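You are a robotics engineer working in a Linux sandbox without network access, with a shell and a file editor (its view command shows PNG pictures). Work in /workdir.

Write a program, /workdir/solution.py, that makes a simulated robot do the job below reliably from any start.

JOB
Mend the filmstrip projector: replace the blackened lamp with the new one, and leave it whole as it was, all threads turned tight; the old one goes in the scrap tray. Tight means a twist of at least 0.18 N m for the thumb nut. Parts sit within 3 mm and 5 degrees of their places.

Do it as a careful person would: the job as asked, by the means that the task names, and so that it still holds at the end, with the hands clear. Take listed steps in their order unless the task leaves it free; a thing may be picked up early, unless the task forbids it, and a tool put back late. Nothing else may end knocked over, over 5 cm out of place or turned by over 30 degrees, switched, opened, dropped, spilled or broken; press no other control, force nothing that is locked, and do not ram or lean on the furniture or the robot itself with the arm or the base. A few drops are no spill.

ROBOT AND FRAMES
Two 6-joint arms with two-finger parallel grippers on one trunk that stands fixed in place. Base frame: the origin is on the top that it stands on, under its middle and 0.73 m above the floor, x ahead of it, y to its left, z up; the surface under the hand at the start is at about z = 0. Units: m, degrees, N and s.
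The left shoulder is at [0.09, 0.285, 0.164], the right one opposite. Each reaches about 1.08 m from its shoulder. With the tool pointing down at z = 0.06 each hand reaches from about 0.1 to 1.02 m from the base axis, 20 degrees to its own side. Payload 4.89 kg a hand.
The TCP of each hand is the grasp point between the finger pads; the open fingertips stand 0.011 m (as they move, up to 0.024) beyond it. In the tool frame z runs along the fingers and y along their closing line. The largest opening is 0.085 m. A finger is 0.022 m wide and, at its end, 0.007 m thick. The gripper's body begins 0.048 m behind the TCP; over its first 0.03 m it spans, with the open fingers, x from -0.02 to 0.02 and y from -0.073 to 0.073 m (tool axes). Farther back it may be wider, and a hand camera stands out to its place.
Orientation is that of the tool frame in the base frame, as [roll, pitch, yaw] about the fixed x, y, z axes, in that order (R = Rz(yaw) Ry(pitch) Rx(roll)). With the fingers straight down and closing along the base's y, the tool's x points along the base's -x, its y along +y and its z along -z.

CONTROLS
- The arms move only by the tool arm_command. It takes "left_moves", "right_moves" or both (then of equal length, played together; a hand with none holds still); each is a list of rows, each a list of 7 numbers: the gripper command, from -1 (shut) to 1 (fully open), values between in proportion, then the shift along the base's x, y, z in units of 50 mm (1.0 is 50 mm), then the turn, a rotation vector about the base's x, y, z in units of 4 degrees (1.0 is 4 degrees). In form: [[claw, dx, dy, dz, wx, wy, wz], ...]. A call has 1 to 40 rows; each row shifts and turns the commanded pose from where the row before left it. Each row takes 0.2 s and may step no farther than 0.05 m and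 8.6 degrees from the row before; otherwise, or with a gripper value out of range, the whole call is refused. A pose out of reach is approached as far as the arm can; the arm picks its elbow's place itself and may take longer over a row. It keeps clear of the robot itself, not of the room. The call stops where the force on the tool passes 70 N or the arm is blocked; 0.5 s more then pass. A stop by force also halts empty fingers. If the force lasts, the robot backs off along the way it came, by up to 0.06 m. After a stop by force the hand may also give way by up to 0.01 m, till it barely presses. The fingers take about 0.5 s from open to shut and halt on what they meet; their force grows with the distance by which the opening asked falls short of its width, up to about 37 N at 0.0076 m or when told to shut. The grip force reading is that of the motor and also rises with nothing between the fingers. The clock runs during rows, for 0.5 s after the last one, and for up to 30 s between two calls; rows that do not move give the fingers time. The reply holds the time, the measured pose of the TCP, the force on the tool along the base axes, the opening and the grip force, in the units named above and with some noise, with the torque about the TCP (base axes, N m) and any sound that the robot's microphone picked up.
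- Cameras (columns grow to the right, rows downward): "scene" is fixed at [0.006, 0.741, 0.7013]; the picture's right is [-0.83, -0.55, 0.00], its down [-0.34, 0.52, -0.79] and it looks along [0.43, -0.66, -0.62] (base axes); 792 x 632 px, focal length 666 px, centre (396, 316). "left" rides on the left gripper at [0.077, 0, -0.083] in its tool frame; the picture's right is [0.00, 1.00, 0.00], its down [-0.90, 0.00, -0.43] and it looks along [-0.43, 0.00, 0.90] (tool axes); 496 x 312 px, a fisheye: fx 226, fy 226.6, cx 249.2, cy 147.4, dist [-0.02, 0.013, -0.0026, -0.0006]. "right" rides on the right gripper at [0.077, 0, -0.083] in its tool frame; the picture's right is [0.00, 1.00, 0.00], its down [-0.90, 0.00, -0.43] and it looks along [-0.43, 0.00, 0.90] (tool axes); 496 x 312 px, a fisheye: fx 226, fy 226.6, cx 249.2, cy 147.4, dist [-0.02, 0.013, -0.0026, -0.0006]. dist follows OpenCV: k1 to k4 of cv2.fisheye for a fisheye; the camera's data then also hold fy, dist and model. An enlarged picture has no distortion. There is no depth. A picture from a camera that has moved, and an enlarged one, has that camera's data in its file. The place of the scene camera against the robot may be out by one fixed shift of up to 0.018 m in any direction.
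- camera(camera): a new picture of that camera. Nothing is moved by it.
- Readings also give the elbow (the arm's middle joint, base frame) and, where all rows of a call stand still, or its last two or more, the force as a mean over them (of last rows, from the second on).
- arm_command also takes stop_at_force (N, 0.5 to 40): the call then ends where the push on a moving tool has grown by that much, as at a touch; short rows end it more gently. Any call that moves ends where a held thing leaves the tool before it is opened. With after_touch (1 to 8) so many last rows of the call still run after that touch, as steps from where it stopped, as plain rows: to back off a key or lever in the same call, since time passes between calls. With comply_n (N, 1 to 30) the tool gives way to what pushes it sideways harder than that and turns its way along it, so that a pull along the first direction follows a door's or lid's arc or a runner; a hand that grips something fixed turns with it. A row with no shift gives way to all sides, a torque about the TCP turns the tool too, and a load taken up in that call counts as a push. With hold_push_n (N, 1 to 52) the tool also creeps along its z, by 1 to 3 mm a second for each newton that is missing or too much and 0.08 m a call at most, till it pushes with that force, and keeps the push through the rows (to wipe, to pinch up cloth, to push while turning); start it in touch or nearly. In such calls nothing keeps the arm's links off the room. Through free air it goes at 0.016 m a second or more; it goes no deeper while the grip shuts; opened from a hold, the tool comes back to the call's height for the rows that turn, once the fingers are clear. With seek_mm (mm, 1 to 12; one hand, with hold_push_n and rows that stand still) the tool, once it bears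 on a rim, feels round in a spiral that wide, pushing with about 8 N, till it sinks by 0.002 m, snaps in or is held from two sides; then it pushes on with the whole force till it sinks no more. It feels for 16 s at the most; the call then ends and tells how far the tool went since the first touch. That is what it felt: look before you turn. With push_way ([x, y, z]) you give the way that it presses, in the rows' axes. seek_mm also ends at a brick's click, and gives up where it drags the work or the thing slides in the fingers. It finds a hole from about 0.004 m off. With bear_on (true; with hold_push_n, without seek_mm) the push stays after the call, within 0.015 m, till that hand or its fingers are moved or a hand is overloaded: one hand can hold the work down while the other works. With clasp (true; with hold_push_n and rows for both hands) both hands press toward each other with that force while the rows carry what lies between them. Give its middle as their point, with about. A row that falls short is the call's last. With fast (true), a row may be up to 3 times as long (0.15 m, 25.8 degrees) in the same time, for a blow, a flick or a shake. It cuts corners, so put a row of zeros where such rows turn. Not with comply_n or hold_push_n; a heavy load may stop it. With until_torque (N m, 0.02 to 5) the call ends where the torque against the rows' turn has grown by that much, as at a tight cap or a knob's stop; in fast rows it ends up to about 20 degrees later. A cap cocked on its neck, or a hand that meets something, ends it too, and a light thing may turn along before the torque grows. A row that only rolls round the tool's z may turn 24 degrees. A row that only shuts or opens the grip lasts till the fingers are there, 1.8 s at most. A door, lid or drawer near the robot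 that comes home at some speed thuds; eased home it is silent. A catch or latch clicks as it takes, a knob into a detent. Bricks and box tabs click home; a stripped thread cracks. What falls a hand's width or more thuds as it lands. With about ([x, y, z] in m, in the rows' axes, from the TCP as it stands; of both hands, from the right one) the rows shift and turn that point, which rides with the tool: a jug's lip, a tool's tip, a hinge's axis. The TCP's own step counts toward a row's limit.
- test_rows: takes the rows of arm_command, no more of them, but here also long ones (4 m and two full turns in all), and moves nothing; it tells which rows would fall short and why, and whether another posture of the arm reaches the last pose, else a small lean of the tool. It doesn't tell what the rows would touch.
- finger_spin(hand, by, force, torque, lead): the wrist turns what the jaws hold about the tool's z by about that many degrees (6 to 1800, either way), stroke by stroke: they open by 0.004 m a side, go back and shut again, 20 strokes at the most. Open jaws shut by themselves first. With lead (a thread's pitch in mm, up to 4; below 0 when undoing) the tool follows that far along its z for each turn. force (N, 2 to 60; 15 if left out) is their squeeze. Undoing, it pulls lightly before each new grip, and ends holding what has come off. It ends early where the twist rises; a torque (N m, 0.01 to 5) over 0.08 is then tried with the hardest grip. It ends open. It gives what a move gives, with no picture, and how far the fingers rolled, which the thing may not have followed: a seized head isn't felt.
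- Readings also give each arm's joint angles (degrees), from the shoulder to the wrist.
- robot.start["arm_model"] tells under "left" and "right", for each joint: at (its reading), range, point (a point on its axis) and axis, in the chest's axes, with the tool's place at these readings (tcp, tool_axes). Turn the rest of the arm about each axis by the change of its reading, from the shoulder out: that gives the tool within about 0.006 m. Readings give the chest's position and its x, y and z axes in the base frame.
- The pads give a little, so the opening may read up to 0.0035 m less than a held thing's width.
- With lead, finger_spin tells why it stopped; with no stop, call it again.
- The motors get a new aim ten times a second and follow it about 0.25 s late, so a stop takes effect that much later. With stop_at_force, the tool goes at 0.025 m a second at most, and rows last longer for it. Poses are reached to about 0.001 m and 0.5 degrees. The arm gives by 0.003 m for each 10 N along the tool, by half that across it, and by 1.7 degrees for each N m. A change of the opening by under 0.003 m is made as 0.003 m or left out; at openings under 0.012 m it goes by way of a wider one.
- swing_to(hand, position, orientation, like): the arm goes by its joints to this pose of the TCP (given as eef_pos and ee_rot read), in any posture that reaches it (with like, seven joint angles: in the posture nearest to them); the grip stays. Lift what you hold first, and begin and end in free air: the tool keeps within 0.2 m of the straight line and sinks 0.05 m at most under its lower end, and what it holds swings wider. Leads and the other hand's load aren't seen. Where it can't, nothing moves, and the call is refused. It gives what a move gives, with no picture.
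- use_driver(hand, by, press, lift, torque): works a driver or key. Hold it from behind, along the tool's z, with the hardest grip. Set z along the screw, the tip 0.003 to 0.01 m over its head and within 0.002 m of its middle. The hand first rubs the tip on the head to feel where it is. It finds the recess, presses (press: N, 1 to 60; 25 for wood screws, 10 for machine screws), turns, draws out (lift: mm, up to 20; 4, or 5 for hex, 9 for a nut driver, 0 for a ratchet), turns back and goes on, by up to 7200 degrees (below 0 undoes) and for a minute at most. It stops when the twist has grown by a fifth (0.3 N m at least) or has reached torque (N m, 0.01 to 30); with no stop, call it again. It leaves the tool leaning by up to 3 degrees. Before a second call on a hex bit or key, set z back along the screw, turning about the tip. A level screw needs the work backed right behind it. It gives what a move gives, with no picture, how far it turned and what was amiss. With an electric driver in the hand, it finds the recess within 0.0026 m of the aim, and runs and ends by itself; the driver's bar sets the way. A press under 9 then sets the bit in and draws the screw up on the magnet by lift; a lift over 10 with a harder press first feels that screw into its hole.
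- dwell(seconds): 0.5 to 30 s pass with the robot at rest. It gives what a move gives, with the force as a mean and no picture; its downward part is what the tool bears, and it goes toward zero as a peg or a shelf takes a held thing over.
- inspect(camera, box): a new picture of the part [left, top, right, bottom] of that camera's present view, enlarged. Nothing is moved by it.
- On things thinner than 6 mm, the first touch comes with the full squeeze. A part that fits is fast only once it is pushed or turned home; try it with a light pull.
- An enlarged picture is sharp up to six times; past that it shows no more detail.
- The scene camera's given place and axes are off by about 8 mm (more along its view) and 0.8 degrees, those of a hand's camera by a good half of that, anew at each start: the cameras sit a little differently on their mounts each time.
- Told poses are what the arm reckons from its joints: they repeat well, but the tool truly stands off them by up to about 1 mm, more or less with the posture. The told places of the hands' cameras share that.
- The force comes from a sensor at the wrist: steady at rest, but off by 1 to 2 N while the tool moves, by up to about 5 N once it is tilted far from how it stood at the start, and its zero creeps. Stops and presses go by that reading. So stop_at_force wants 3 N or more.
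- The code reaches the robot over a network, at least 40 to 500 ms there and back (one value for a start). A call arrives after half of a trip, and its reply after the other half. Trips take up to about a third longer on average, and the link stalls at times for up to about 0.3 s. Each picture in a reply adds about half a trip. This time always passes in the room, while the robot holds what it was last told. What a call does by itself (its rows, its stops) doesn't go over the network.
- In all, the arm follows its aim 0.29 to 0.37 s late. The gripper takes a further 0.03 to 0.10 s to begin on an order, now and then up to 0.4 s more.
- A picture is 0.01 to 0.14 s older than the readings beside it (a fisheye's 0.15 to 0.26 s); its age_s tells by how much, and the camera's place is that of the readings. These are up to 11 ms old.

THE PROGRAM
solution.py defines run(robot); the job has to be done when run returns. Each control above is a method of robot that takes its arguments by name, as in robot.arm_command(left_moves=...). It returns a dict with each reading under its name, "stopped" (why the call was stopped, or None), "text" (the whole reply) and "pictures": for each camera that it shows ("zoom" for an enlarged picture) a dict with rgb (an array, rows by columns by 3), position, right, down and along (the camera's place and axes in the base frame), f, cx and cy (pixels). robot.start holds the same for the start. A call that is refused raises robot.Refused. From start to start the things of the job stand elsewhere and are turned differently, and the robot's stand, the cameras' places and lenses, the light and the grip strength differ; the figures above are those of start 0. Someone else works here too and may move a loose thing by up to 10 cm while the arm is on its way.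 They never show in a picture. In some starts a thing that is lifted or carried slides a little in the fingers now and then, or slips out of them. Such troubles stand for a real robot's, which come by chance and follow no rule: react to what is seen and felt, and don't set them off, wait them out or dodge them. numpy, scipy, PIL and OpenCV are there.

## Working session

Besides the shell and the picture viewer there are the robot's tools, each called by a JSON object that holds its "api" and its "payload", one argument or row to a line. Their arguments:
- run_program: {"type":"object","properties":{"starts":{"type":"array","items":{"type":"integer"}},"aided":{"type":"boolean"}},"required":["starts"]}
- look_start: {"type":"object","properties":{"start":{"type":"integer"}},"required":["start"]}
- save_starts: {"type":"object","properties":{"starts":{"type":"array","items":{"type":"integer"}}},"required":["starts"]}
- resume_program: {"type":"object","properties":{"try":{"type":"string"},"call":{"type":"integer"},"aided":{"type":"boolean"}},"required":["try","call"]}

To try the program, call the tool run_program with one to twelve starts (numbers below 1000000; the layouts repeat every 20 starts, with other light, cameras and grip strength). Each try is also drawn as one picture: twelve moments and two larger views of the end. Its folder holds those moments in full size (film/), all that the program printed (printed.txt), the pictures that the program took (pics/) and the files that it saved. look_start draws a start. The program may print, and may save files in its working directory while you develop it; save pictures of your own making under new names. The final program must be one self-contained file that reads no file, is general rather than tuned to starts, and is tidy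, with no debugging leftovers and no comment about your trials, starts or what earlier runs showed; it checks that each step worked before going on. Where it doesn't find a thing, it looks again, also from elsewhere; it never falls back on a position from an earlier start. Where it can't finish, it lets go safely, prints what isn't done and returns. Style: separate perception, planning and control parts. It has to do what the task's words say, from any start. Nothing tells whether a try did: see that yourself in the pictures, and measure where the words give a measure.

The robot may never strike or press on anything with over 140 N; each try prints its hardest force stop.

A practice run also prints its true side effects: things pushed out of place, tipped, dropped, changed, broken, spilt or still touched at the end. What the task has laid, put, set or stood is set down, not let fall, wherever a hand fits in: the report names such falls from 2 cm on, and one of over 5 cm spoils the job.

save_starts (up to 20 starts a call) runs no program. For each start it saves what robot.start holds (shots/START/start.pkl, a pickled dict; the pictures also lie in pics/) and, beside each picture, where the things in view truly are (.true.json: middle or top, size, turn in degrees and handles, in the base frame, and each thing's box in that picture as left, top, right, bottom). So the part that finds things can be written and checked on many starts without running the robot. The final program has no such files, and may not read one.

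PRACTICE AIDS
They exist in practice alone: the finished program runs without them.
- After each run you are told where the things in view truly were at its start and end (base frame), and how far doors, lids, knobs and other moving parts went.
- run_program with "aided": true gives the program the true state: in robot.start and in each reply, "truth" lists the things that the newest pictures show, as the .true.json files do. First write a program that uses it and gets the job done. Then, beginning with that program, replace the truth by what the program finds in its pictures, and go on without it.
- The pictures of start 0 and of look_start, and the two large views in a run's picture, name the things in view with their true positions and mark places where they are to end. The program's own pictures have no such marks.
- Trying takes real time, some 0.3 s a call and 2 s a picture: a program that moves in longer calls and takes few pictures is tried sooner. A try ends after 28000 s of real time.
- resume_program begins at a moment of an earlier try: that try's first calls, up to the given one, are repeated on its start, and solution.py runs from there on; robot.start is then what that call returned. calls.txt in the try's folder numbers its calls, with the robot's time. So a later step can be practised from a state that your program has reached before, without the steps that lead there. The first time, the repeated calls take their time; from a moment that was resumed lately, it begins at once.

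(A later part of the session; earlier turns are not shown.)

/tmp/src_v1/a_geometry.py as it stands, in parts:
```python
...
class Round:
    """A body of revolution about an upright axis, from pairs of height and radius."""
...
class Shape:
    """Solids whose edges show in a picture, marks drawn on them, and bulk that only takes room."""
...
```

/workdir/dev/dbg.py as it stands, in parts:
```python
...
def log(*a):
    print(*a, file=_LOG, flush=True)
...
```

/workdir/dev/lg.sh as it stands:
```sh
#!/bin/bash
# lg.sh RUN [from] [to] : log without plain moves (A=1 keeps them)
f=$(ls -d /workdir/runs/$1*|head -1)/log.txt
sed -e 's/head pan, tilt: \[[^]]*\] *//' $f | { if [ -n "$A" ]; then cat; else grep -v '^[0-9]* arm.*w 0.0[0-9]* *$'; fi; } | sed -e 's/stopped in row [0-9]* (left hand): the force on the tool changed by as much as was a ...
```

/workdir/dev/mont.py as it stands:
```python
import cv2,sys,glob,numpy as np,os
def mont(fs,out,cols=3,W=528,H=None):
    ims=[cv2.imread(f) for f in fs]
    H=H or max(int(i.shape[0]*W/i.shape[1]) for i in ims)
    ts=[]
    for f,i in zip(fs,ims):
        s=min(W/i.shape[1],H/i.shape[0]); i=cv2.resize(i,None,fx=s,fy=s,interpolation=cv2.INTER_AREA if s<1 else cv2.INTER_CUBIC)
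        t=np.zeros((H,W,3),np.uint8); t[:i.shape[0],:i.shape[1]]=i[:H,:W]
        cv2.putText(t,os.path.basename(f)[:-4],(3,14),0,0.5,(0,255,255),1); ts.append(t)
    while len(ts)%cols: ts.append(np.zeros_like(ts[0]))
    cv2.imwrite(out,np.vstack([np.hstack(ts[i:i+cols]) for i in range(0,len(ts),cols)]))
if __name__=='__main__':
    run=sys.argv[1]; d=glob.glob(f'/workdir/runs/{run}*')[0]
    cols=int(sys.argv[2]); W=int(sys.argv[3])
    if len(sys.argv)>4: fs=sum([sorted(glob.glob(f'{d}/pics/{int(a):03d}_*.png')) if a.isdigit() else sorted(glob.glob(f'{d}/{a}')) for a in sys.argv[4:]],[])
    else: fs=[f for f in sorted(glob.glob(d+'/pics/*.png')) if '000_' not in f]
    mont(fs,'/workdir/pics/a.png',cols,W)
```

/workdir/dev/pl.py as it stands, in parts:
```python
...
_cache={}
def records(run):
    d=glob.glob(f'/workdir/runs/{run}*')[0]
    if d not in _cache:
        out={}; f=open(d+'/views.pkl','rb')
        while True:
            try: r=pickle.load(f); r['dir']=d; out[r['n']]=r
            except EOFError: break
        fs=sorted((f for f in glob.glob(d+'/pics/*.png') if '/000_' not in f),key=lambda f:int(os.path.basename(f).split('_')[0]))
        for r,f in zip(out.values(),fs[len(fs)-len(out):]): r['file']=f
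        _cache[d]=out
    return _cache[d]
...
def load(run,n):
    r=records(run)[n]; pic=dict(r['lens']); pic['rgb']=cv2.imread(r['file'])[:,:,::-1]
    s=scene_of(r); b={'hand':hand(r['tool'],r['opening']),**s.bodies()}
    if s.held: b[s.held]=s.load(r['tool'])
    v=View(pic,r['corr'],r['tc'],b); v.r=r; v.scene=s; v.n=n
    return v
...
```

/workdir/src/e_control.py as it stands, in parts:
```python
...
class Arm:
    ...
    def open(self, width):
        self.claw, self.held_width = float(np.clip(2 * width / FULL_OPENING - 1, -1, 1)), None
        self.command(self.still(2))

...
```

```bash
cd /workdir && for s in 0 1; do echo "--- $s"; dev/lg.sh 021_start$s | grep -B3 -A3 FAIL | head -14| cut -c1-190; done; echo --- 12; A=1 dev/lg.sh 021_start12 | grep -B7 -A16 FAIL | cut -c1-190
```

```text
--- 0
== 13 fit the clamp bar after call 358 cpu 27
   measure 364 clamp bar True sup 0.66 (344.3 320.3 -0.1) yaw -0.1 tilt 0.2 moved [ 0.1  0.1 -0.1] ERR [ 0.3  0.3 -1.1] -90.0 tilt 0 0.0s
366 arm 877.3 l [0.3447,0.3205,0.0311] [-179.7,0.0,179.6] F [0.2,0.6,1.0] w 0.034 f6
!! FAIL Lost the clamp bar could not be seen in place ['install','take_upright','take','hold']
   measure 373 first nut True sup 0.77 (216.5 129.2 0.1) yaw -10.6 tilt 0.3 moved [0.1 0.7 0. ] ERR [0.5 2.2 0.1] -106.0 tilt 0 0.0s
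   find clamp bar True [(377,107,0.29),(377,0,0.31),(377,180,0.29),(378,0,0.66),(378,107,0.31),(378,180,0.62)] ('(296.3 299.2 -2.4) yaw 2.0 tilt 0.0','ERR [-0.7  1.2 -3.4] -88.0 tilt 0') 0.4
   make_out 381 clamp bar True [(3,0.72),(3,0.72),(103,0.39),(173,0.69)] ('(298.0 299.0 -3.1) yaw 1.8 tilt 3.2','ERR [ 0.6  0.8 -4.1] -88.0 tilt 0') 0.2s
--- 1
   measure 288 chimney True sup 0.81 (329.7 120.6 36.5) yaw 0.0 tilt 0.2 moved [0.3 0.2 0. ] ERR [-0.3  0.4  0.5] -90.0 tilt 0 0.1s
== 13 fit the clamp bar after call 288 cpu 25
   measure 294 clamp bar False sup 0.02 (118.2 127.7 -0.0) yaw -0.0 tilt 0.1 moved [-0.1 -0.4 -0. ] ERR [ 20.2 -70.3  -1. ] -87.0 tilt 0 0.1s
!! FAIL Lost the clamp bar could not be seen in place ['install','take_upright','take','reach_for','locate']
   find clamp bar True [(302,0,0.54),(302,107,0.44),(302,180,0.59)] ('(98.0 198.7 4.5) yaw -173.2 tilt 180.0','ERR [  0.    0.7 -12.5] -87.0 tilt 0') 0.3s
   make_out 305 clamp bar True [(176,0.84),(3,0.72),(104,0.33),(176,0.84)] ('(98.7 198.0 0.1) yaw 19.1 tilt 176.3','ERR [  1.2   0.2 -16.9] -87.0 tilt 0') 0.2s
   make_out 308 clamp bar True [(166,0.6),(2,0.65),(172,0.3),(104,0.24)] ('(97.8 197.9 -0.1) yaw 2.0 tilt 2.0','ERR [-0.2  0.2 -1.1] -87.0 tilt 0') 0.2s
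--
352 arm 998.4 l [0.3291,0.1195,0.1542] [179.5,-0.9,-180.0] F [1.2,0.5,-1.4] w 0.014 f5.0 TOUCH
353 arm 1017.0 l [0.3309,0.1221,0.1409] [-178.2,-1.1,-179.9] F [5.3,-17.5,5.1] w 0.014 {'hold_push_n': 8,'push_way': [0,0,-1],'seek_mm': 3} the left tool went since the first touch: [0.0021,
356 arm 1020.6 l [0.3302,0.1225,0.1411] [180.0,-0.8,-180.0] F [1.0,-19.0,4.7] w 0.014 f5.0 
!! FAIL Failure the hand did not get to its goal: None ['install','release','move','follow']
   measure 368 projector True sup 0.62 (328.8 122.3 0.4) yaw -0.1 tilt 0.2 moved [-0.3  1.9 -0.1] ERR [-1.3 -0.   0.2] -90.0 tilt 0 0.4s
   measure 369 clamp bar True sup 0.67 (330.3 122.8 109.4) yaw -0.4 tilt 0.1 moved [-0.5 -1.5 -0. ] ERR [ 0.3 -0.2 -2.6] -90.0 tilt 0 0.1s
--- 12
195 arm 637.5 l [0.329,0.1211,0.1899] [179.6,0.1,179.7] F [0.1,-0.3,0.5] w 0.0807 
   measure 197 projector True sup 0.63 (329.1 120.0 0.1) yaw 0.1 tilt 0.0 moved [ 0.2 -0.1  0.1] ERR [-0.9  0.   0.1] -90.0 tilt 0 0.4s
   measure 198 hood True sup 0.90 (329.2 120.1 30.3) yaw 0.1 tilt 0.1 moved [0.2 0.1 0.2] ERR [-0.7  0.1  0.3] -90.0 tilt 0 0.1s
199 arm 640.8 l [0.329,0.12,0.1697] [-180.0,-0.2,-179.8] F [-0.4,-0.6,1.0] w 0.0807 
200 arm 643.4 l [0.3293,0.1199,0.1346] [-180.0,-0.2,-179.8] F [0.0,-0.4,0.6] w 0.0807 f6
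201 arm 645.5 l [0.3291,0.1199,0.135] [-179.8,0.1,-179.8] F [-0.6,-0.4,0.5] w 0.058 
202 arm 647.5 l [0.329,0.1198,0.1884] [-179.7,0.2,-179.8] F [-0.1,-0.3,0.6] w 0.0  stopped in row 7 (left hand): the held thing left the tool; 
!! FAIL Dropped the part slipped out of the fingers ['remove','take','lift','move','follow','command']
203 arm 649.2 l [0.329,0.1198,0.1884] [-179.8,0.2,-179.8] F [-0.1,-0.5,0.5] w 0.0299 
204 arm 651.7 l [0.3288,0.12,0.2442] [-179.8,0.2,-179.8] F [0.3,-0.3,-0.1] w 0.0299 
206 arm 655.2 l [0.3697,0.0002,0.3592] [-179.8,-20.1,-179.9] F [-0.5,0.2,0.2] w 0.0299 
   measure 208 first nut True sup 0.80 (215.8 33.3 0.0) yaw 24.8 tilt 0.1 moved [-0.3  1.4  0. ] ERR [-0.2  1.3  0. ] 121.0 tilt 0 0.0s
210 arm 659.5 l [0.3296,0.1199,0.2421] [179.9,0.3,179.7] F [-0.2,0.2,0.9] w 0.0299 
   measure 211 projector True sup 0.61 (329.2 120.2 0.2) yaw -0.0 tilt 0.1 moved [0.2 0.2 0. ] ERR [-0.7  0.2  0.2] -90.0 tilt 0 0.4s
   finds_seated 212 hood True [(0,0.9),(0,0.9),(0,0.9),(2,0.38),(2,0.38),(3,0.34),(5,0.57)] ('(329.3 120.3 30.3) yaw 0.5 tilt 0.1','ERR [-0.6  0.3  0.3] -89.0 tilt 0') 0.3s
214 arm 663.0 l [0.3295,0.1199,0.2421] [179.9,0.3,179.7] F [-0.3,-0.3,0.7] w 0.0805 
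215 arm 664.7 l [0.3297,0.1199,0.2421] [-180.0,-0.4,-179.6] F [0.0,-0.8,0.8] w 0.0805 
217 arm 666.8 l [0.3291,0.1203,0.1901] [179.9,0.3,-179.1] F [-0.9,-0.3,1.1] w 0.0805 
   measure 218 projector True sup 0.61 (329.1 119.9 0.3) yaw 0.1 tilt 0.1 moved [-0.2 -0.3  0.1] ERR [-0.8 -0.2  0.2] -90.0 tilt 0 0.4s
   measure 219 hood True sup 0.91 (329.4 120.1 30.4) yaw 0.5 tilt 0.1 moved [ 0.2  0.1 -0. ] ERR [-0.5  0.1  0.4] -89.0 tilt 0 0.1s
220 arm 669.7 l [0.3289,0.1203,0.1701] [179.9,0.3,-179.6] F [-0.5,-0.5,1.1] w 0.0805 
221 arm 672.4 l [0.3302,0.1204,0.1349] [180.0,-0.4,-179.6] F [-0.1,-0.7,1.3] w 0.0805 f6
222 arm 674.5 l [0.3301,0.1203,0.1352] [-179.9,-0.4,-179.6] F [-0.4,-0.7,0.2] w 0.058 
223 arm 679.0 l [0.3305,0.1201,0.2628] [-179.9,-0.4,-179.6] F [0.0,-0.1,-2.8] w 0.058 
```

```bash
cd /workdir && for s in 6 8; do echo "--- $s"; dev/lg.sh 021_start$s | sed -n '/== 4/,$p' | grep -v "test the arm would" | head -34| cut -c1-190; done; echo --- 7;  dev/lg.sh 021_start7 | sed -n '/== 3/,$p' | head -14| cut -c1-190
```

```text
--- 6
== 4 stand the new lamp up after call 44 cpu 7
   measure 50 holder True sup 0.86 (286.7 -205.7 -0.4) yaw 79.2 tilt 0.0 moved [ 1.1 -0.9 -0.4] ERR [ 0.7  0.3 -0.4] -101.0 tilt 0 0.1s
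   make_out 51 new lamp True [(99,0.63),(99,0.61),(4,0.1)] ('(250.9 -235.6 17.6) yaw 148.7 tilt 98.5','ERR [-0.3  0.3 -2. ] -124.0 tilt 99') 0.1s
   measure 57 holder True sup 0.54 (286.0 -205.7 -0.5) yaw 79.2 tilt 0.0 moved [-0.7  0.  -0.1] ERR [ 0.   0.3 -0.5] -101.0 tilt 0 0.1s
   make_out 58 new lamp True [(99,0.61),(99,0.64)] ('(251.6 -235.6 19.9) yaw 148.8 tilt 99.2','ERR [ 0.5  0.3 -0.1] -124.0 tilt 99') 0.1s
   measure 68 new lamp True sup 0.54 (251.9 -235.7 19.8) yaw 149.1 tilt 99.2 moved [ 0.2 -0.2 -0. ] ERR [ 0.6 -0.  -0.1] -124.0 tilt 99 0.3s
70 arm 80.0 l [0.2213,-0.2172,0.0304] [-179.7,-20.0,149.3] F [0.2,0.0,2.9] w 0.0391 f6
   load 73 new lamp True sup 0.61 moved [-0.9 -0.   0.3] [ 0.   1.9 -0.2] ERR [ 1.2 -0.3 -1.3] -123.0 tilt 99 0.1s
   slow set_down 1.9s
   load 115 new lamp True sup 0.62 moved [ 0.6 -0.1 -0.5] [ 0.   0.8 -0.1] ERR [ 0.  -0.2 -0.2] -121.0 tilt 91 0.1s
117 arm 93.7 l [0.213,-0.1109,0.0285] [179.8,-26.5,149.7] F [0.3,-0.3,4.4] w 0.0239 f4 TOUCH
   find new lamp True [(123,90,0.63)] ('(241.7 -127.2 12.8) yaw 149.8 tilt 90.0','ERR [-0.1  0.5  0.8] -120.0 tilt 90') 0.2s
   make_out 126 new lamp True [(84,0.69),(85,0.68)] ('(241.0 -127.4 11.5) yaw 151.0 tilt 84.5','ERR [-1.  -0.4  2.5] -120.0 tilt 90') 0.1s
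   make_out 129 new lamp True [(87,0.65),(88,0.63),(1,0.08)] ('(242.1 -127.6 10.3) yaw 150.6 tilt 86.8','ERR [ 0.1 -0.4 -0. ] -120.0 tilt 90') 0.2s
   measure 137 new lamp False sup 0.25 (243.6 -128.7 10.3) yaw 149.9 tilt 86.8 moved [ 1.5 -1.1  0. ] ERR [ 1.8 -1.2 -0. ] -120.0 tilt 90 0.3s
!! FAIL Lost the new lamp could not be seen in place ['stand_lamp','take','reach_for','locate']
   find new lamp True [(145,90,0.64)] ('(241.9 -126.9 12.8) yaw 149.8 tilt 90.0','ERR [0.1 0.6 0.8] -120.0 tilt 90') 0.2s
   make_out 148 new lamp True [(85,0.68),(85,0.69)] ('(241.3 -127.1 11.7) yaw 151.0 tilt 84.7','ERR [-0.6 -0.1  2.6] -120.0 tilt 90') 0.1s
   make_out 151 new lamp True [(87,0.66),(88,0.66),(5,0.09)] ('(242.4 -127.3 10.2) yaw 150.4 tilt 87.2','ERR [ 0.5 -0.1 -0.3] -120.0 tilt 90') 0.2s
   measure 159 new lamp False sup 0.24 (244.3 -128.9 10.2) yaw 150.1 tilt 87.2 moved [ 1.9 -1.6  0. ] ERR [ 2.5 -1.5 -0.3] -120.0 tilt 90 0.3s
!! FAIL Lost the new lamp could not be seen in place ['stand_lamp','take','reach_for','locate']
   find new lamp True [(167,90,0.66)] ('(242.0 -127.1 12.6) yaw 149.7 tilt 90.0','ERR [0.3 0.5 0.6] -120.0 tilt 90') 0.2s
   make_out 170 new lamp True [(85,0.7),(85,0.69)] ('(241.3 -127.3 11.6) yaw 151.0 tilt 84.6','ERR [-0.7 -0.3  2.5] -120.0 tilt 90') 0.1s
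   make_out 173 new lamp True [(87,0.68),(87,0.67),(1,0.08)] ('(242.2 -127.5 10.8) yaw 150.6 tilt 86.7','ERR [ 0.3 -0.3  0.5] -120.0 tilt 90') 0.2s
   measure 181 new lamp False sup 0.27 (241.1 -128.1 10.8) yaw 149.1 tilt 86.7 moved [-1.1 -0.6  0. ] ERR [-0.4 -0.2  0.6] -120.0 tilt 90 0.3s
!! FAIL Lost the new lamp could not be seen in place ['stand_lamp','take','reach_for','locate']
   find new lamp True [(189,90,0.64)] ('(241.8 -127.1 13.3) yaw 149.7 tilt 90.0','ERR [-0.   0.5  1.4] -120.0 tilt 90') 0.2s
   make_out 192 new lamp True [(85,0.69),(85,0.71)] ('(241.3 -127.0 12.0) yaw 150.9 tilt 84.7','ERR [-0.7  0.   2.9] -120.0 tilt 90') 0.1s
   make_out 195 new lamp True [(87,0.6),(87,0.6),(1,0.08)] ('(242.5 -127.4 10.4) yaw 150.5 tilt 87.0','ERR [ 0.5 -0.2 -0. ] -120.0 tilt 90') 0.2s
   measure 203 new lamp False sup 0.27 (243.0 -128.5 10.4) yaw 149.9 tilt 87.0 moved [ 0.6 -1.   0.1] ERR [ 1.3 -0.9  0.1] -120.0 tilt 90 0.3s
!! FAIL Lost the new lamp could not be seen in place ['stand_lamp','take','reach_for','locate']
   find new lamp True [(211,90,0.65)] ('(241.8 -127.3 12.2) yaw 149.8 tilt 90.0','ERR [-0.   0.3  0.3] -120.0 tilt 90') 0.2s
   make_out 214 new lamp True [(85,0.69),(85,0.69)] ('(241.3 -127.2 11.9) yaw 150.9 tilt 84.6','ERR [-0.7 -0.2  2.8] -120.0 tilt 90') 0.1s
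   make_out 217 new lamp True [(87,0.61),(87,0.6),(1,0.09)] ('(242.3 -127.6 10.6) yaw 150.5 tilt 86.8','ERR [ 0.4 -0.4  0.3] -120.0 tilt 90') 0.2s
--- 8
== 4 stand the new lamp up after call 44 cpu 7
   measure 47 holder True sup 0.82 (280.4 -185.0 -0.3) yaw -0.7 tilt 0.0 moved [-0.6  0.3 -0.2] ERR [-0.6 -1.  -0.3] -91.0 tilt 0 0.1s
   make_out 48 new lamp True [(85,0.73),(85,0.72),(2,0.12)] ('(335.1 -177.0 21.6) yaw 127.6 tilt 84.6','ERR [-0.7 -0.5  2.5] -144.0 tilt 90') 0.2s
   measure 51 holder True sup 0.75 (280.5 -184.6 -0.4) yaw -0.7 tilt 0.0 moved [ 0.   0.4 -0.1] ERR [-0.5 -0.6 -0.4] -91.0 tilt 0 0.1s
   make_out 52 new lamp True [(88,0.66),(89,0.65),(2,0.09)] ('(335.4 -177.7 21.6) yaw 126.2 tilt 88.1','ERR [ 0.1 -0.6  0.6] -144.0 tilt 90') 0.2s
   measure 58 new lamp True sup 0.62 (335.5 -177.9 21.6) yaw 125.5 tilt 88.1 moved [ 0.1 -0.2  0. ] ERR [ 0.5 -0.6  0.6] -144.0 tilt 90 0.3s
60 arm 74.7 l [0.3118,-0.1452,0.0383] [-179.8,0.1,125.4] F [0.2,-0.7,1.0] w 0.0388 f6
   load 63 new lamp True sup 0.61 moved [ 0.  -0.3  0.2] [-0.  -0.8 -0.5] ERR [ 0.2 -0.8  0.1] -144.0 tilt 90 0.1s
   load 69 new lamp True sup 0.67 moved [ 0.4 -0.1 -0.4] [-0.   0.5 -0.2] ERR [-0.1 -0.4  0.9] -13.0 tilt 91 0.1s
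71 arm 87.4 l [0.3576,-0.1047,0.0288] [-179.9,1.4,-99.9] F [0.9,-0.9,0.9] w 0.0239 f4 TOUCH
   find new lamp True [(77,90,0.72),(77,0,0.08)] ('(364.6 -65.0 13.4) yaw -99.6 tilt 90.0','ERR [ 0.4 -0.5  1.4] -10.0 tilt 90') 0.4s
   make_out 80 new lamp True [(90,0.73),(90,0.73)] ('(363.8 -65.2 14.4) yaw -99.5 tilt 89.9','ERR [-0.3 -0.7  2.4] -10.0 tilt 90') 0.1s
   make_out 83 new lamp True [(90,0.66),(90,0.69)] ('(364.8 -65.2 12.7) yaw -100.0 tilt 89.6','ERR [ 0.4 -0.8  0.9] -10.0 tilt 90') 0.1s
   measure 89 new lamp False sup 0.03 (371.5 -58.4 12.7) yaw -101.0 tilt 89.6 moved [6.8 6.8 0. ] ERR [-45.3  44.2  -0.1] -11.0 tilt 90 0.3s
!! FAIL Lost the new lamp could not be seen in place ['stand_lamp','take','reach_for','locate']
!! FAIL Failure no way leads there ['recover','withdraw','go','g','first_route']
!! FAIL Failure no way leads there ['recover','withdraw','go','g','first_route']
!! FAIL Failure no way leads there ['recover','withdraw','go','g','first_route']
!! FAIL Failure no way leads there ['recover','withdraw','go','g','first_route']
!! FAIL Failure no way leads there ['withdraw','go','g','first_route']
--- 7
== 3 find the other things after call 23 cpu 6
   find tray True [(27,0,0.53)] ('(440.0 -202.0 -0.0) yaw 65.3 tilt 0.0','ERR [ 2.  0. -1.] -115.0 tilt 0') 0.3s
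   find holder True [(31,0,0.82)] ('(278.1 -194.7 -0.1) yaw 70.8 tilt 0.0','ERR [ 1.1 -0.7 -0.1] -110.0 tilt 0') 0.3s
   find new lamp True [(35,90,0.69),(35,0,0.11)] ('(387.9 -186.3 12.8) yaw -124.9 tilt 90.0','ERR [1.2 0.2 0.8] 145.0 tilt 90') 0.5s
== 4 stand the new lamp up after call 44 cpu 7
   measure 47 tray True sup 0.44 (440.7 -200.9 -0.3) yaw 65.3 tilt 0.0 moved [ 0.7  1.1 -0.3] ERR [ 2.7  1.1 -1.3] -115.0 tilt 0 0.1s
   measure 48 holder True sup 0.85 (276.0 -194.4 -0.5) yaw 70.6 tilt 0.0 moved [-2.1  0.3 -0.4] ERR [-1.  -0.4 -0.5] -110.0 tilt 0 0.0s
   make_out 49 new lamp True [(84,0.71),(84,0.71)] ('(386.0 -187.4 10.6) yaw -126.8 tilt 83.7','ERR [-1.5 -0.   2. ] 145.0 tilt 90') 0.1s
   measure 52 tray True sup 0.67 (438.1 -200.4 0.0) yaw 65.1 tilt 0.0 moved [-2.7  0.5  0.3] ERR [ 0.1  1.6 -1. ] -115.0 tilt 0 0.0s
   measure 53 holder True sup 0.58 (275.9 -194.6 -0.8) yaw 70.7 tilt 0.1 moved [-0.1 -0.2 -0.3] ERR [-1.1 -0.6 -0.8] -110.0 tilt 0 0.1s
   make_out 54 new lamp True [(90,0.61),(90,0.65)] ('(386.2 -186.5 12.0) yaw -124.9 tilt 89.9','ERR [-0.6  0.1  0.1] 145.0 tilt 90') 0.1s
!! FAIL Failure no grip on the new lamp is free and within reach ['stand_lamp','take','reach_for','g','grip']
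!! FAIL Failure no grip on the new lamp is free and within reach ['stand_lamp','take','reach_for','g','grip']
!! FAIL Failure no grip on the new lamp is free and within reach ['stand_lamp','take','reach_for','g','grip']
```

```bash
cd /workdir && A=1 W=330 dev/lg.sh 021_start1 | sed -n '/make_out 308/,/^361/p' | cut -c1-330 | awk '{print substr($0,1,(/^353/?330:165))}'; echo; A=1 dev/lg.sh 021_start8 | sed -n '/make_out 83/,/FAIL Failure/p' | cut -c1-150; python dev/mont.py 021_start6 3 400 'o137*' 'o129*' 'o181*'
```

```text
   make_out 308 clamp bar True [(166,0.6),(2,0.65),(172,0.3),(104,0.24)] ('(97.8 197.9 -0.1) yaw 2.0 tilt 2.0','ERR [-0.2  0.2 -1.1] -87.0 tilt 0') 0.2s
310 arm 948.4 l [0.0993,0.1988,0.102] [179.8,0.1,-89.9] F [-0.3,0.3,0.6] w 0.034  
311 arm 952.1 l [0.1223,0.2006,0.1023] [-177.4,-20.4,-178.8] F [-0.1,1.5,0.0] w 0.034  
313 arm 953.6 l [0.1214,0.2023,0.0849] [-178.0,-19.8,-178.6] F [0.0,1.7,1.3] w 0.034  
   measure 314 clamp bar True sup 0.63 (97.6 197.7 -0.1) yaw 2.4 tilt 2.0 moved [-0.2 -0.2  0. ] ERR [-0.4 -0.  -1.1] -87.0 tilt 0 0.1s
315 arm 955.2 l [0.1156,0.2003,0.0657] [-178.0,-19.8,-178.6] F [0.9,2.1,0.8] w 0.034  
316 arm 957.8 l [0.1029,0.2002,0.0335] [-178.0,-19.9,-178.1] F [0.4,1.3,0.8] w 0.034 f6 
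317 arm 959.1 l [0.1031,0.2003,0.0335] [-178.0,-20.2,-178.1] F [0.4,2.3,0.9] w 0.014  
318 arm 961.1 l [0.1032,0.2,0.0634] [-177.9,-20.2,-178.1] F [-0.3,1.9,-1.1] w 0.014  
   load 319 clamp bar True sup 0.58 moved [-0.3  0.2  0.5] [-0.  -1.6  0.6] ERR [-0.3  0.1 -0.9] -88.0 tilt 0 0.1s
321 arm 963.3 l [0.1103,0.1277,0.0631] [179.9,-21.7,-177.5] F [0.5,2.2,-0.2] w 0.014  
323 arm 964.8 l [0.1103,0.1278,0.0594] [179.9,-21.7,-177.0] F [0.6,2.4,-0.1] w 0.014  
   load 324 clamp bar True sup 0.60 moved [-0.1  0.3  0.1] [-0.  -0.   0.3] ERR [ 0.   0.1 -1. ] -88.0 tilt 2 0.1s
325 arm 966.4 l [0.1103,0.1278,0.0443] [179.9,-21.7,-177.0] F [0.2,1.8,-0.4] w 0.014  
326 arm 967.9 l [0.11,0.1281,0.0352] [179.8,-21.7,-177.0] F [0.2,2.2,-0.8] w 0.014 f4 TOUCH
327 arm 969.2 l [0.1108,0.128,0.0353] [179.8,-21.7,-177.0] F [-0.3,2.4,0.3] w 0.0344  
328 arm 971.6 l [0.1308,0.1283,0.0861] [179.8,-21.7,-177.0] F [0.3,1.9,-0.1] w 0.0344  
   measure 329 clamp bar True sup 0.66 (103.5 127.7 0.1) yaw 2.5 tilt 0.1 moved [-1.1 -0.6  0.1] ERR [-0.5 -0.3 -0.9] -87.0 tilt 0 0.1s
331 arm 973.2 l [0.1308,0.1283,0.0861] [179.8,-21.7,-177.0] F [-0.3,2.0,0.1] w 0.0344  
332 arm 975.2 l [0.1034,0.1284,0.0858] [179.8,-0.1,-177.5] F [0.7,0.0,0.0] w 0.0344  
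334 arm 976.7 l [0.1034,0.127,0.0858] [179.8,-0.1,-177.5] F [0.4,0.1,0.6] w 0.0344  
   measure 335 clamp bar True sup 0.62 (103.9 127.8 0.1) yaw 2.6 tilt 0.1 moved [0.4 0.1 0. ] ERR [-0.1 -0.2 -0.9] -87.0 tilt 0 0.1s
336 arm 978.3 l [0.104,0.1282,0.0668] [-179.7,-0.2,-177.5] F [0.3,0.8,0.7] w 0.0344  
337 arm 980.8 l [0.1037,0.1281,0.0299] [-179.7,-0.2,-177.5] F [-0.2,0.8,0.2] w 0.0344 f6 
338 arm 982.2 l [0.1036,0.128,0.0301] [-179.6,0.2,-177.5] F [0.4,1.0,0.8] w 0.014  
339 arm 984.1 l [0.1038,0.1281,0.0606] [179.9,-0.1,-177.5] F [-0.6,0.5,-0.8] w 0.014  
   load 340 clamp bar True sup 0.60 moved [-1.3 -0.   2.1] [-0.  -1.1  0.1] ERR [ 1.2  0.4 -2.8] -87.0 tilt 1 0.1s
342 arm 988.4 l [0.329,0.1548,0.2022] [-180.0,-1.2,179.9] F [-0.7,0.7,-1.1] w 0.014  
   measure 344 projector True sup 0.62 (329.1 120.4 0.6) yaw -0.4 tilt 0.3 moved [-0.3 -0.   0.1] ERR [-1.3  0.1  0.3] -90.0 tilt 0 0.4s
   load 345 clamp bar True sup 0.67 moved [ 0.3 -0.  -0.4] [-0.   0.3  0.2] ERR [ 0.7 -0.1 -2.4] -90.0 tilt 1 0.1s
346 arm 991.0 l [0.3279,0.1204,0.2021] [180.0,-0.7,180.0] F [0.5,0.9,-1.2] w 0.014  
347 arm 992.3 l [0.3285,0.1202,0.1944] [179.5,-0.6,180.0] F [0.1,0.8,-0.4] w 0.014  
   measure 348 projector True sup 0.61 (329.0 120.3 0.5) yaw -0.3 tilt 0.3 moved [-0.1 -0.1 -0.1] ERR [-1.2 -0.   0.2] -90.0 tilt 0 0.4s
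   load 349 clamp bar True sup 0.68 moved [ 0.1 -0.  -0.3] [-0.   0.   0.1] ERR [ 1.3  0.3 -2. ] -90.0 tilt 1 0.1s
350 arm 994.4 l [0.3277,0.1196,0.1876] [179.9,-1.2,-180.0] F [0.0,0.3,-0.4] w 0.014 f5.0 
351 arm 995.7 l [0.3286,0.1194,0.1844] [180.0,-0.7,-180.0] F [-0.2,0.6,-0.4] w 0.014  
352 arm 998.4 l [0.3291,0.1195,0.1542] [179.5,-0.9,-180.0] F [1.2,0.5,-1.4] w 0.014 f5.0 TOUCH
353 arm 1017.0 l [0.3309,0.1221,0.1409] [-178.2,-1.1,-179.9] F [5.3,-17.5,5.1] w 0.014 {'hold_push_n': 8,'push_way': [0,0,-1],'seek_mm': 3} the left tool went since the first touch: [0.0021,0.0029,-0.0007] 
354 arm 1018.3 l [0.3306,0.1226,0.141] [-178.3,-1.0,179.9] F [1.8,-18.0,3.4] w 0.014  
355 arm 1019.7 l [0.3302,0.1224,0.1411] [179.8,-0.9,180.0] F [1.0,-15.7,3.0] w 0.014  
356 arm 1020.6 l [0.3302,0.1225,0.1411] [180.0,-0.8,-180.0] F [1.0,-19.0,4.7] w 0.014 f5.0 
357 arm 1022.4 l [0.3302,0.1224,0.141] [180.0,-0.9,-180.0] F [0.2,0.6,0.2] w 0.0344  
358 arm 1024.7 l [0.3301,0.1282,0.1927] [178.5,-0.8,-179.9] F [-0.2,0.5,-0.1] w 0.0344  
!! FAIL Failure the hand did not get to its goal: None ['install','release','move','follow']
359 arm 1026.1 l [0.3302,0.1282,0.1925] [178.5,-1.2,179.7] F [0.3,0.0,0.0] w 0.0463  
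361 arm 1029.7 l [0.3701,-0.0001,0.3593] [179.6,-19.9,-179.7] F [0.6,2.6,1.2] w 0.0463  

   make_out 83 new lamp True [(90,0.66),(90,0.69)] ('(364.8 -65.2 12.7) yaw -100.0 tilt 89.6','ERR [ 0.4 -0.8  0.9] -10.0 tilt 90') 0.1s
85 arm 105.6 l [0.3584,-0.0956,0.124] [179.9,-0.1,-90.4] F [0.6,-0.4,0.0] w 0.0395 
86 arm 111.9 l [0.3482,-0.1583,0.1239] [179.6,-50.0,80.3] F [1.3,-2.4,1.5] w 0.0395 
88 arm 113.7 l [0.3483,-0.1581,0.0633] [-180.0,-49.8,80.0] F [0.7,-2.5,1.7] w 0.0395 
   measure 89 new lamp False sup 0.03 (371.5 -58.4 12.7) yaw -101.0 tilt 89.6 moved [6.8 6.8 0. ] ERR [-45.3  44.2  -0.1] -11.0 tilt 90 0.3s
!! FAIL Lost the new lamp could not be seen in place ['stand_lamp','take','reach_for','locate']
90 arm 115.3 l [0.3483,-0.158,0.0634] [-180.0,-49.8,80.0] F [0.9,-2.3,1.6] w 0.0517 
!! FAIL Failure no way leads there ['recover','withdraw','go','g','first_route']
```

View /workdir/pics/a.png

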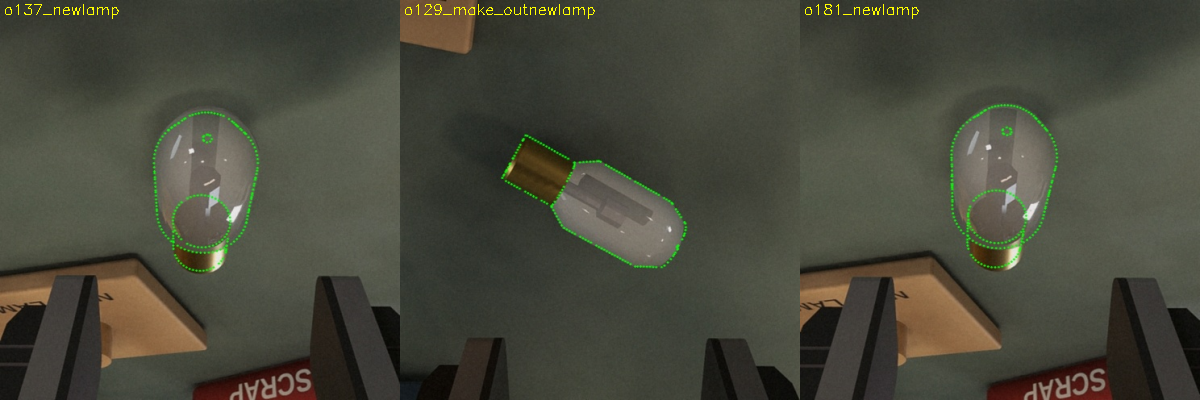

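```bash
cd /workdir && python - <<'E'
import re,glob,ast
for f in sorted(glob.glob('runs/02[01]_*/log.txt')):
    step=None; out={}; L=open(f).read().split('\n'); pull=[]
    for i,l in enumerate(L):
        m=re.match(r'== (\d+)',l)
        if m: step=int(m[1])
        m=re.match(r'\d+ arm \S+ l (\[.*?\]) (\[.*?\]) F (\[.*?\]) w (\S+) (.*)',l)
        if m and step and step>=11 and "5.0}" in m[5] and 'stopped' in m[5]: out.setdefault(step,[]).append('%.1f %s'%(1000*ast.literal_eval(m[1])[2],m[3].replace(', ',',')))
        if m and step==10 and float(m[4])<0.026 and abs(ast.literal_eval(m[1])[1]-0.12)<0.006 and ast.literal_eval(m[1])[2]<0.115: pull.append('%.0f'%ast.literal_eval(m[3])[2]+('P' if 'pop' in l else ''))
    if out: print(f[5:-8],' | '.join(' '.join(v) for v in out.values()),'pull',' '.join(pull))
E
cat > /tmp/t2.py <<'E'
exec(open('dev/pl.py').read())
import re
def lampk(op):
    return Shape([Round((0, 0.008), (0.018, 0.008)),Round((0.018, 0.008), (0.0247, 0.0123), (0.052, 0.0123), (0.0597, 0.0085), (0.062, 0.001),opaque=op)])
res={}
for d in sorted(glob.glob('runs/021_*')):
    run=os.path.basename(d)
    for m in list(re.finditer(r'(measure|load) (\d+) new lamp',open(d+'/log.txt').read()))[:14]:
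        v=load(run+'/'[:0],int(m[2])) if False else None
        _cache.clear() if len(_cache)>2 else 0
        R=records(run if not run.endswith('start1') else 'x') if False else None
E
sed -i "s|d=glob.glob(f'/workdir/runs/{run}\*')\[0\]|d=sorted(glob.glob(f'/workdir/runs/{run}*'))[0]|" dev/pl.py dev/mont.py; grep -n "glob.glob(f'/workdir/runs" dev/pl.py dev/mont.py
```

```text
020_start3 99.2 [0.7,-0.5,0.9] | 117.9 [0.6,0.0,0.9] | 143.9 [0.8,-0.2,-0.5] | 134.8 [1.3,0.2,-2.3] | 166.8 [1.0,0.8,0.8] | 166.7 [0.9,0.0,0.4] pull 0P -1 -1
020_start4 100.0 [0.5,-0.1,1.9] | 118.6 [0.1,-0.4,1.9] pull 2 -5 1P
021_start0 100.7 [-0.4,0.6,2.0] | 118.1 [0.8,1.1,2.3] | 141.4 [0.0,1.3,0.6] | 135.1 [-0.1,1.0,-1.4] | 166.6 [-0.6,0.9,1.2] | 166.0 [0.1,0.9,0.9] pull 1 -6 -12 0P
021_start1 99.2 [0.1,0.1,2.3] | 118.2 [-0.2,0.4,1.5] | 154.2 [1.2,0.5,-1.4] 168.0 [0.5,0.9,-1.3] | 135.1 [0.2,0.3,-1.1] | 166.1 [0.7,1.2,0.9] | 166.6 [0.1,0.9,1.5] pull 2 -6 -12 0P
021_start11 100.1 [0.3,-0.2,2.2] | 118.8 [0.3,0.5,2.1] | 143.5 [-0.2,0.6,0.0] | 135.2 [0.0,0.3,-1.1] | 166.9 [0.3,0.4,2.2] | 167.0 [-0.1,0.4,1.7] pull 2 -2 -9 -14 -17 -18 -19 0P
021_start12 99.8 [0.3,-0.7,0.6] | 118.2 [0.2,-0.6,1.8] | 142.5 [0.1,-0.8,1.5] | 135.5 [0.7,-0.7,-1.8] | 167.5 [0.8,-0.3,1.9] | 166.5 [0.4,-1.5,1.1] pull 1 -2 -9 -15 -0P
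021_start13 109.1 [-0.8,0.4,-0.2] 99.3 [-1.1,-0.5,0.4] | 117.5 [0.6,-0.6,0.5] | 176.5 [-0.6,0.2,-1.1] 142.2 [-0.2,5.2,2.2] | 135.3 [-1.1,0.2,-1.6] | 174.5 [-0.9,0.0,-0.2] | 166.9 [-0.8,0.7,1.0] pull 0 -3 -10 -15 -0P
021_start4 99.0 [0.9,0.0,2.2] | 117.6 [0.6,0.5,1.8] | 142.1 [0.8,0.0,1.5] | 134.3 [0.9,0.0,-1.4] | 166.8 [1.2,-0.5,1.8] | 166.8 [1.4,0.4,1.0] pull 2 -5 0P
021_start9 99.4 [0.0,0.2,1.0] | 118.4 [0.5,0.9,0.6] | 142.7 [0.3,0.1,-0.3] | 139.0 [0.3,0.5,-2.9] | 166.9 [0.1,1.5,0.4] | 166.6 [0.0,1.5,1.0] pull 1 -6 -0P
dev/pl.py:7:    d=sorted(glob.glob(f'/workdir/runs/{run}*'))[0]
dev/mont.py:13:    run=sys.argv[1]; d=sorted(glob.glob(f'/workdir/runs/{run}*'))[0]
```

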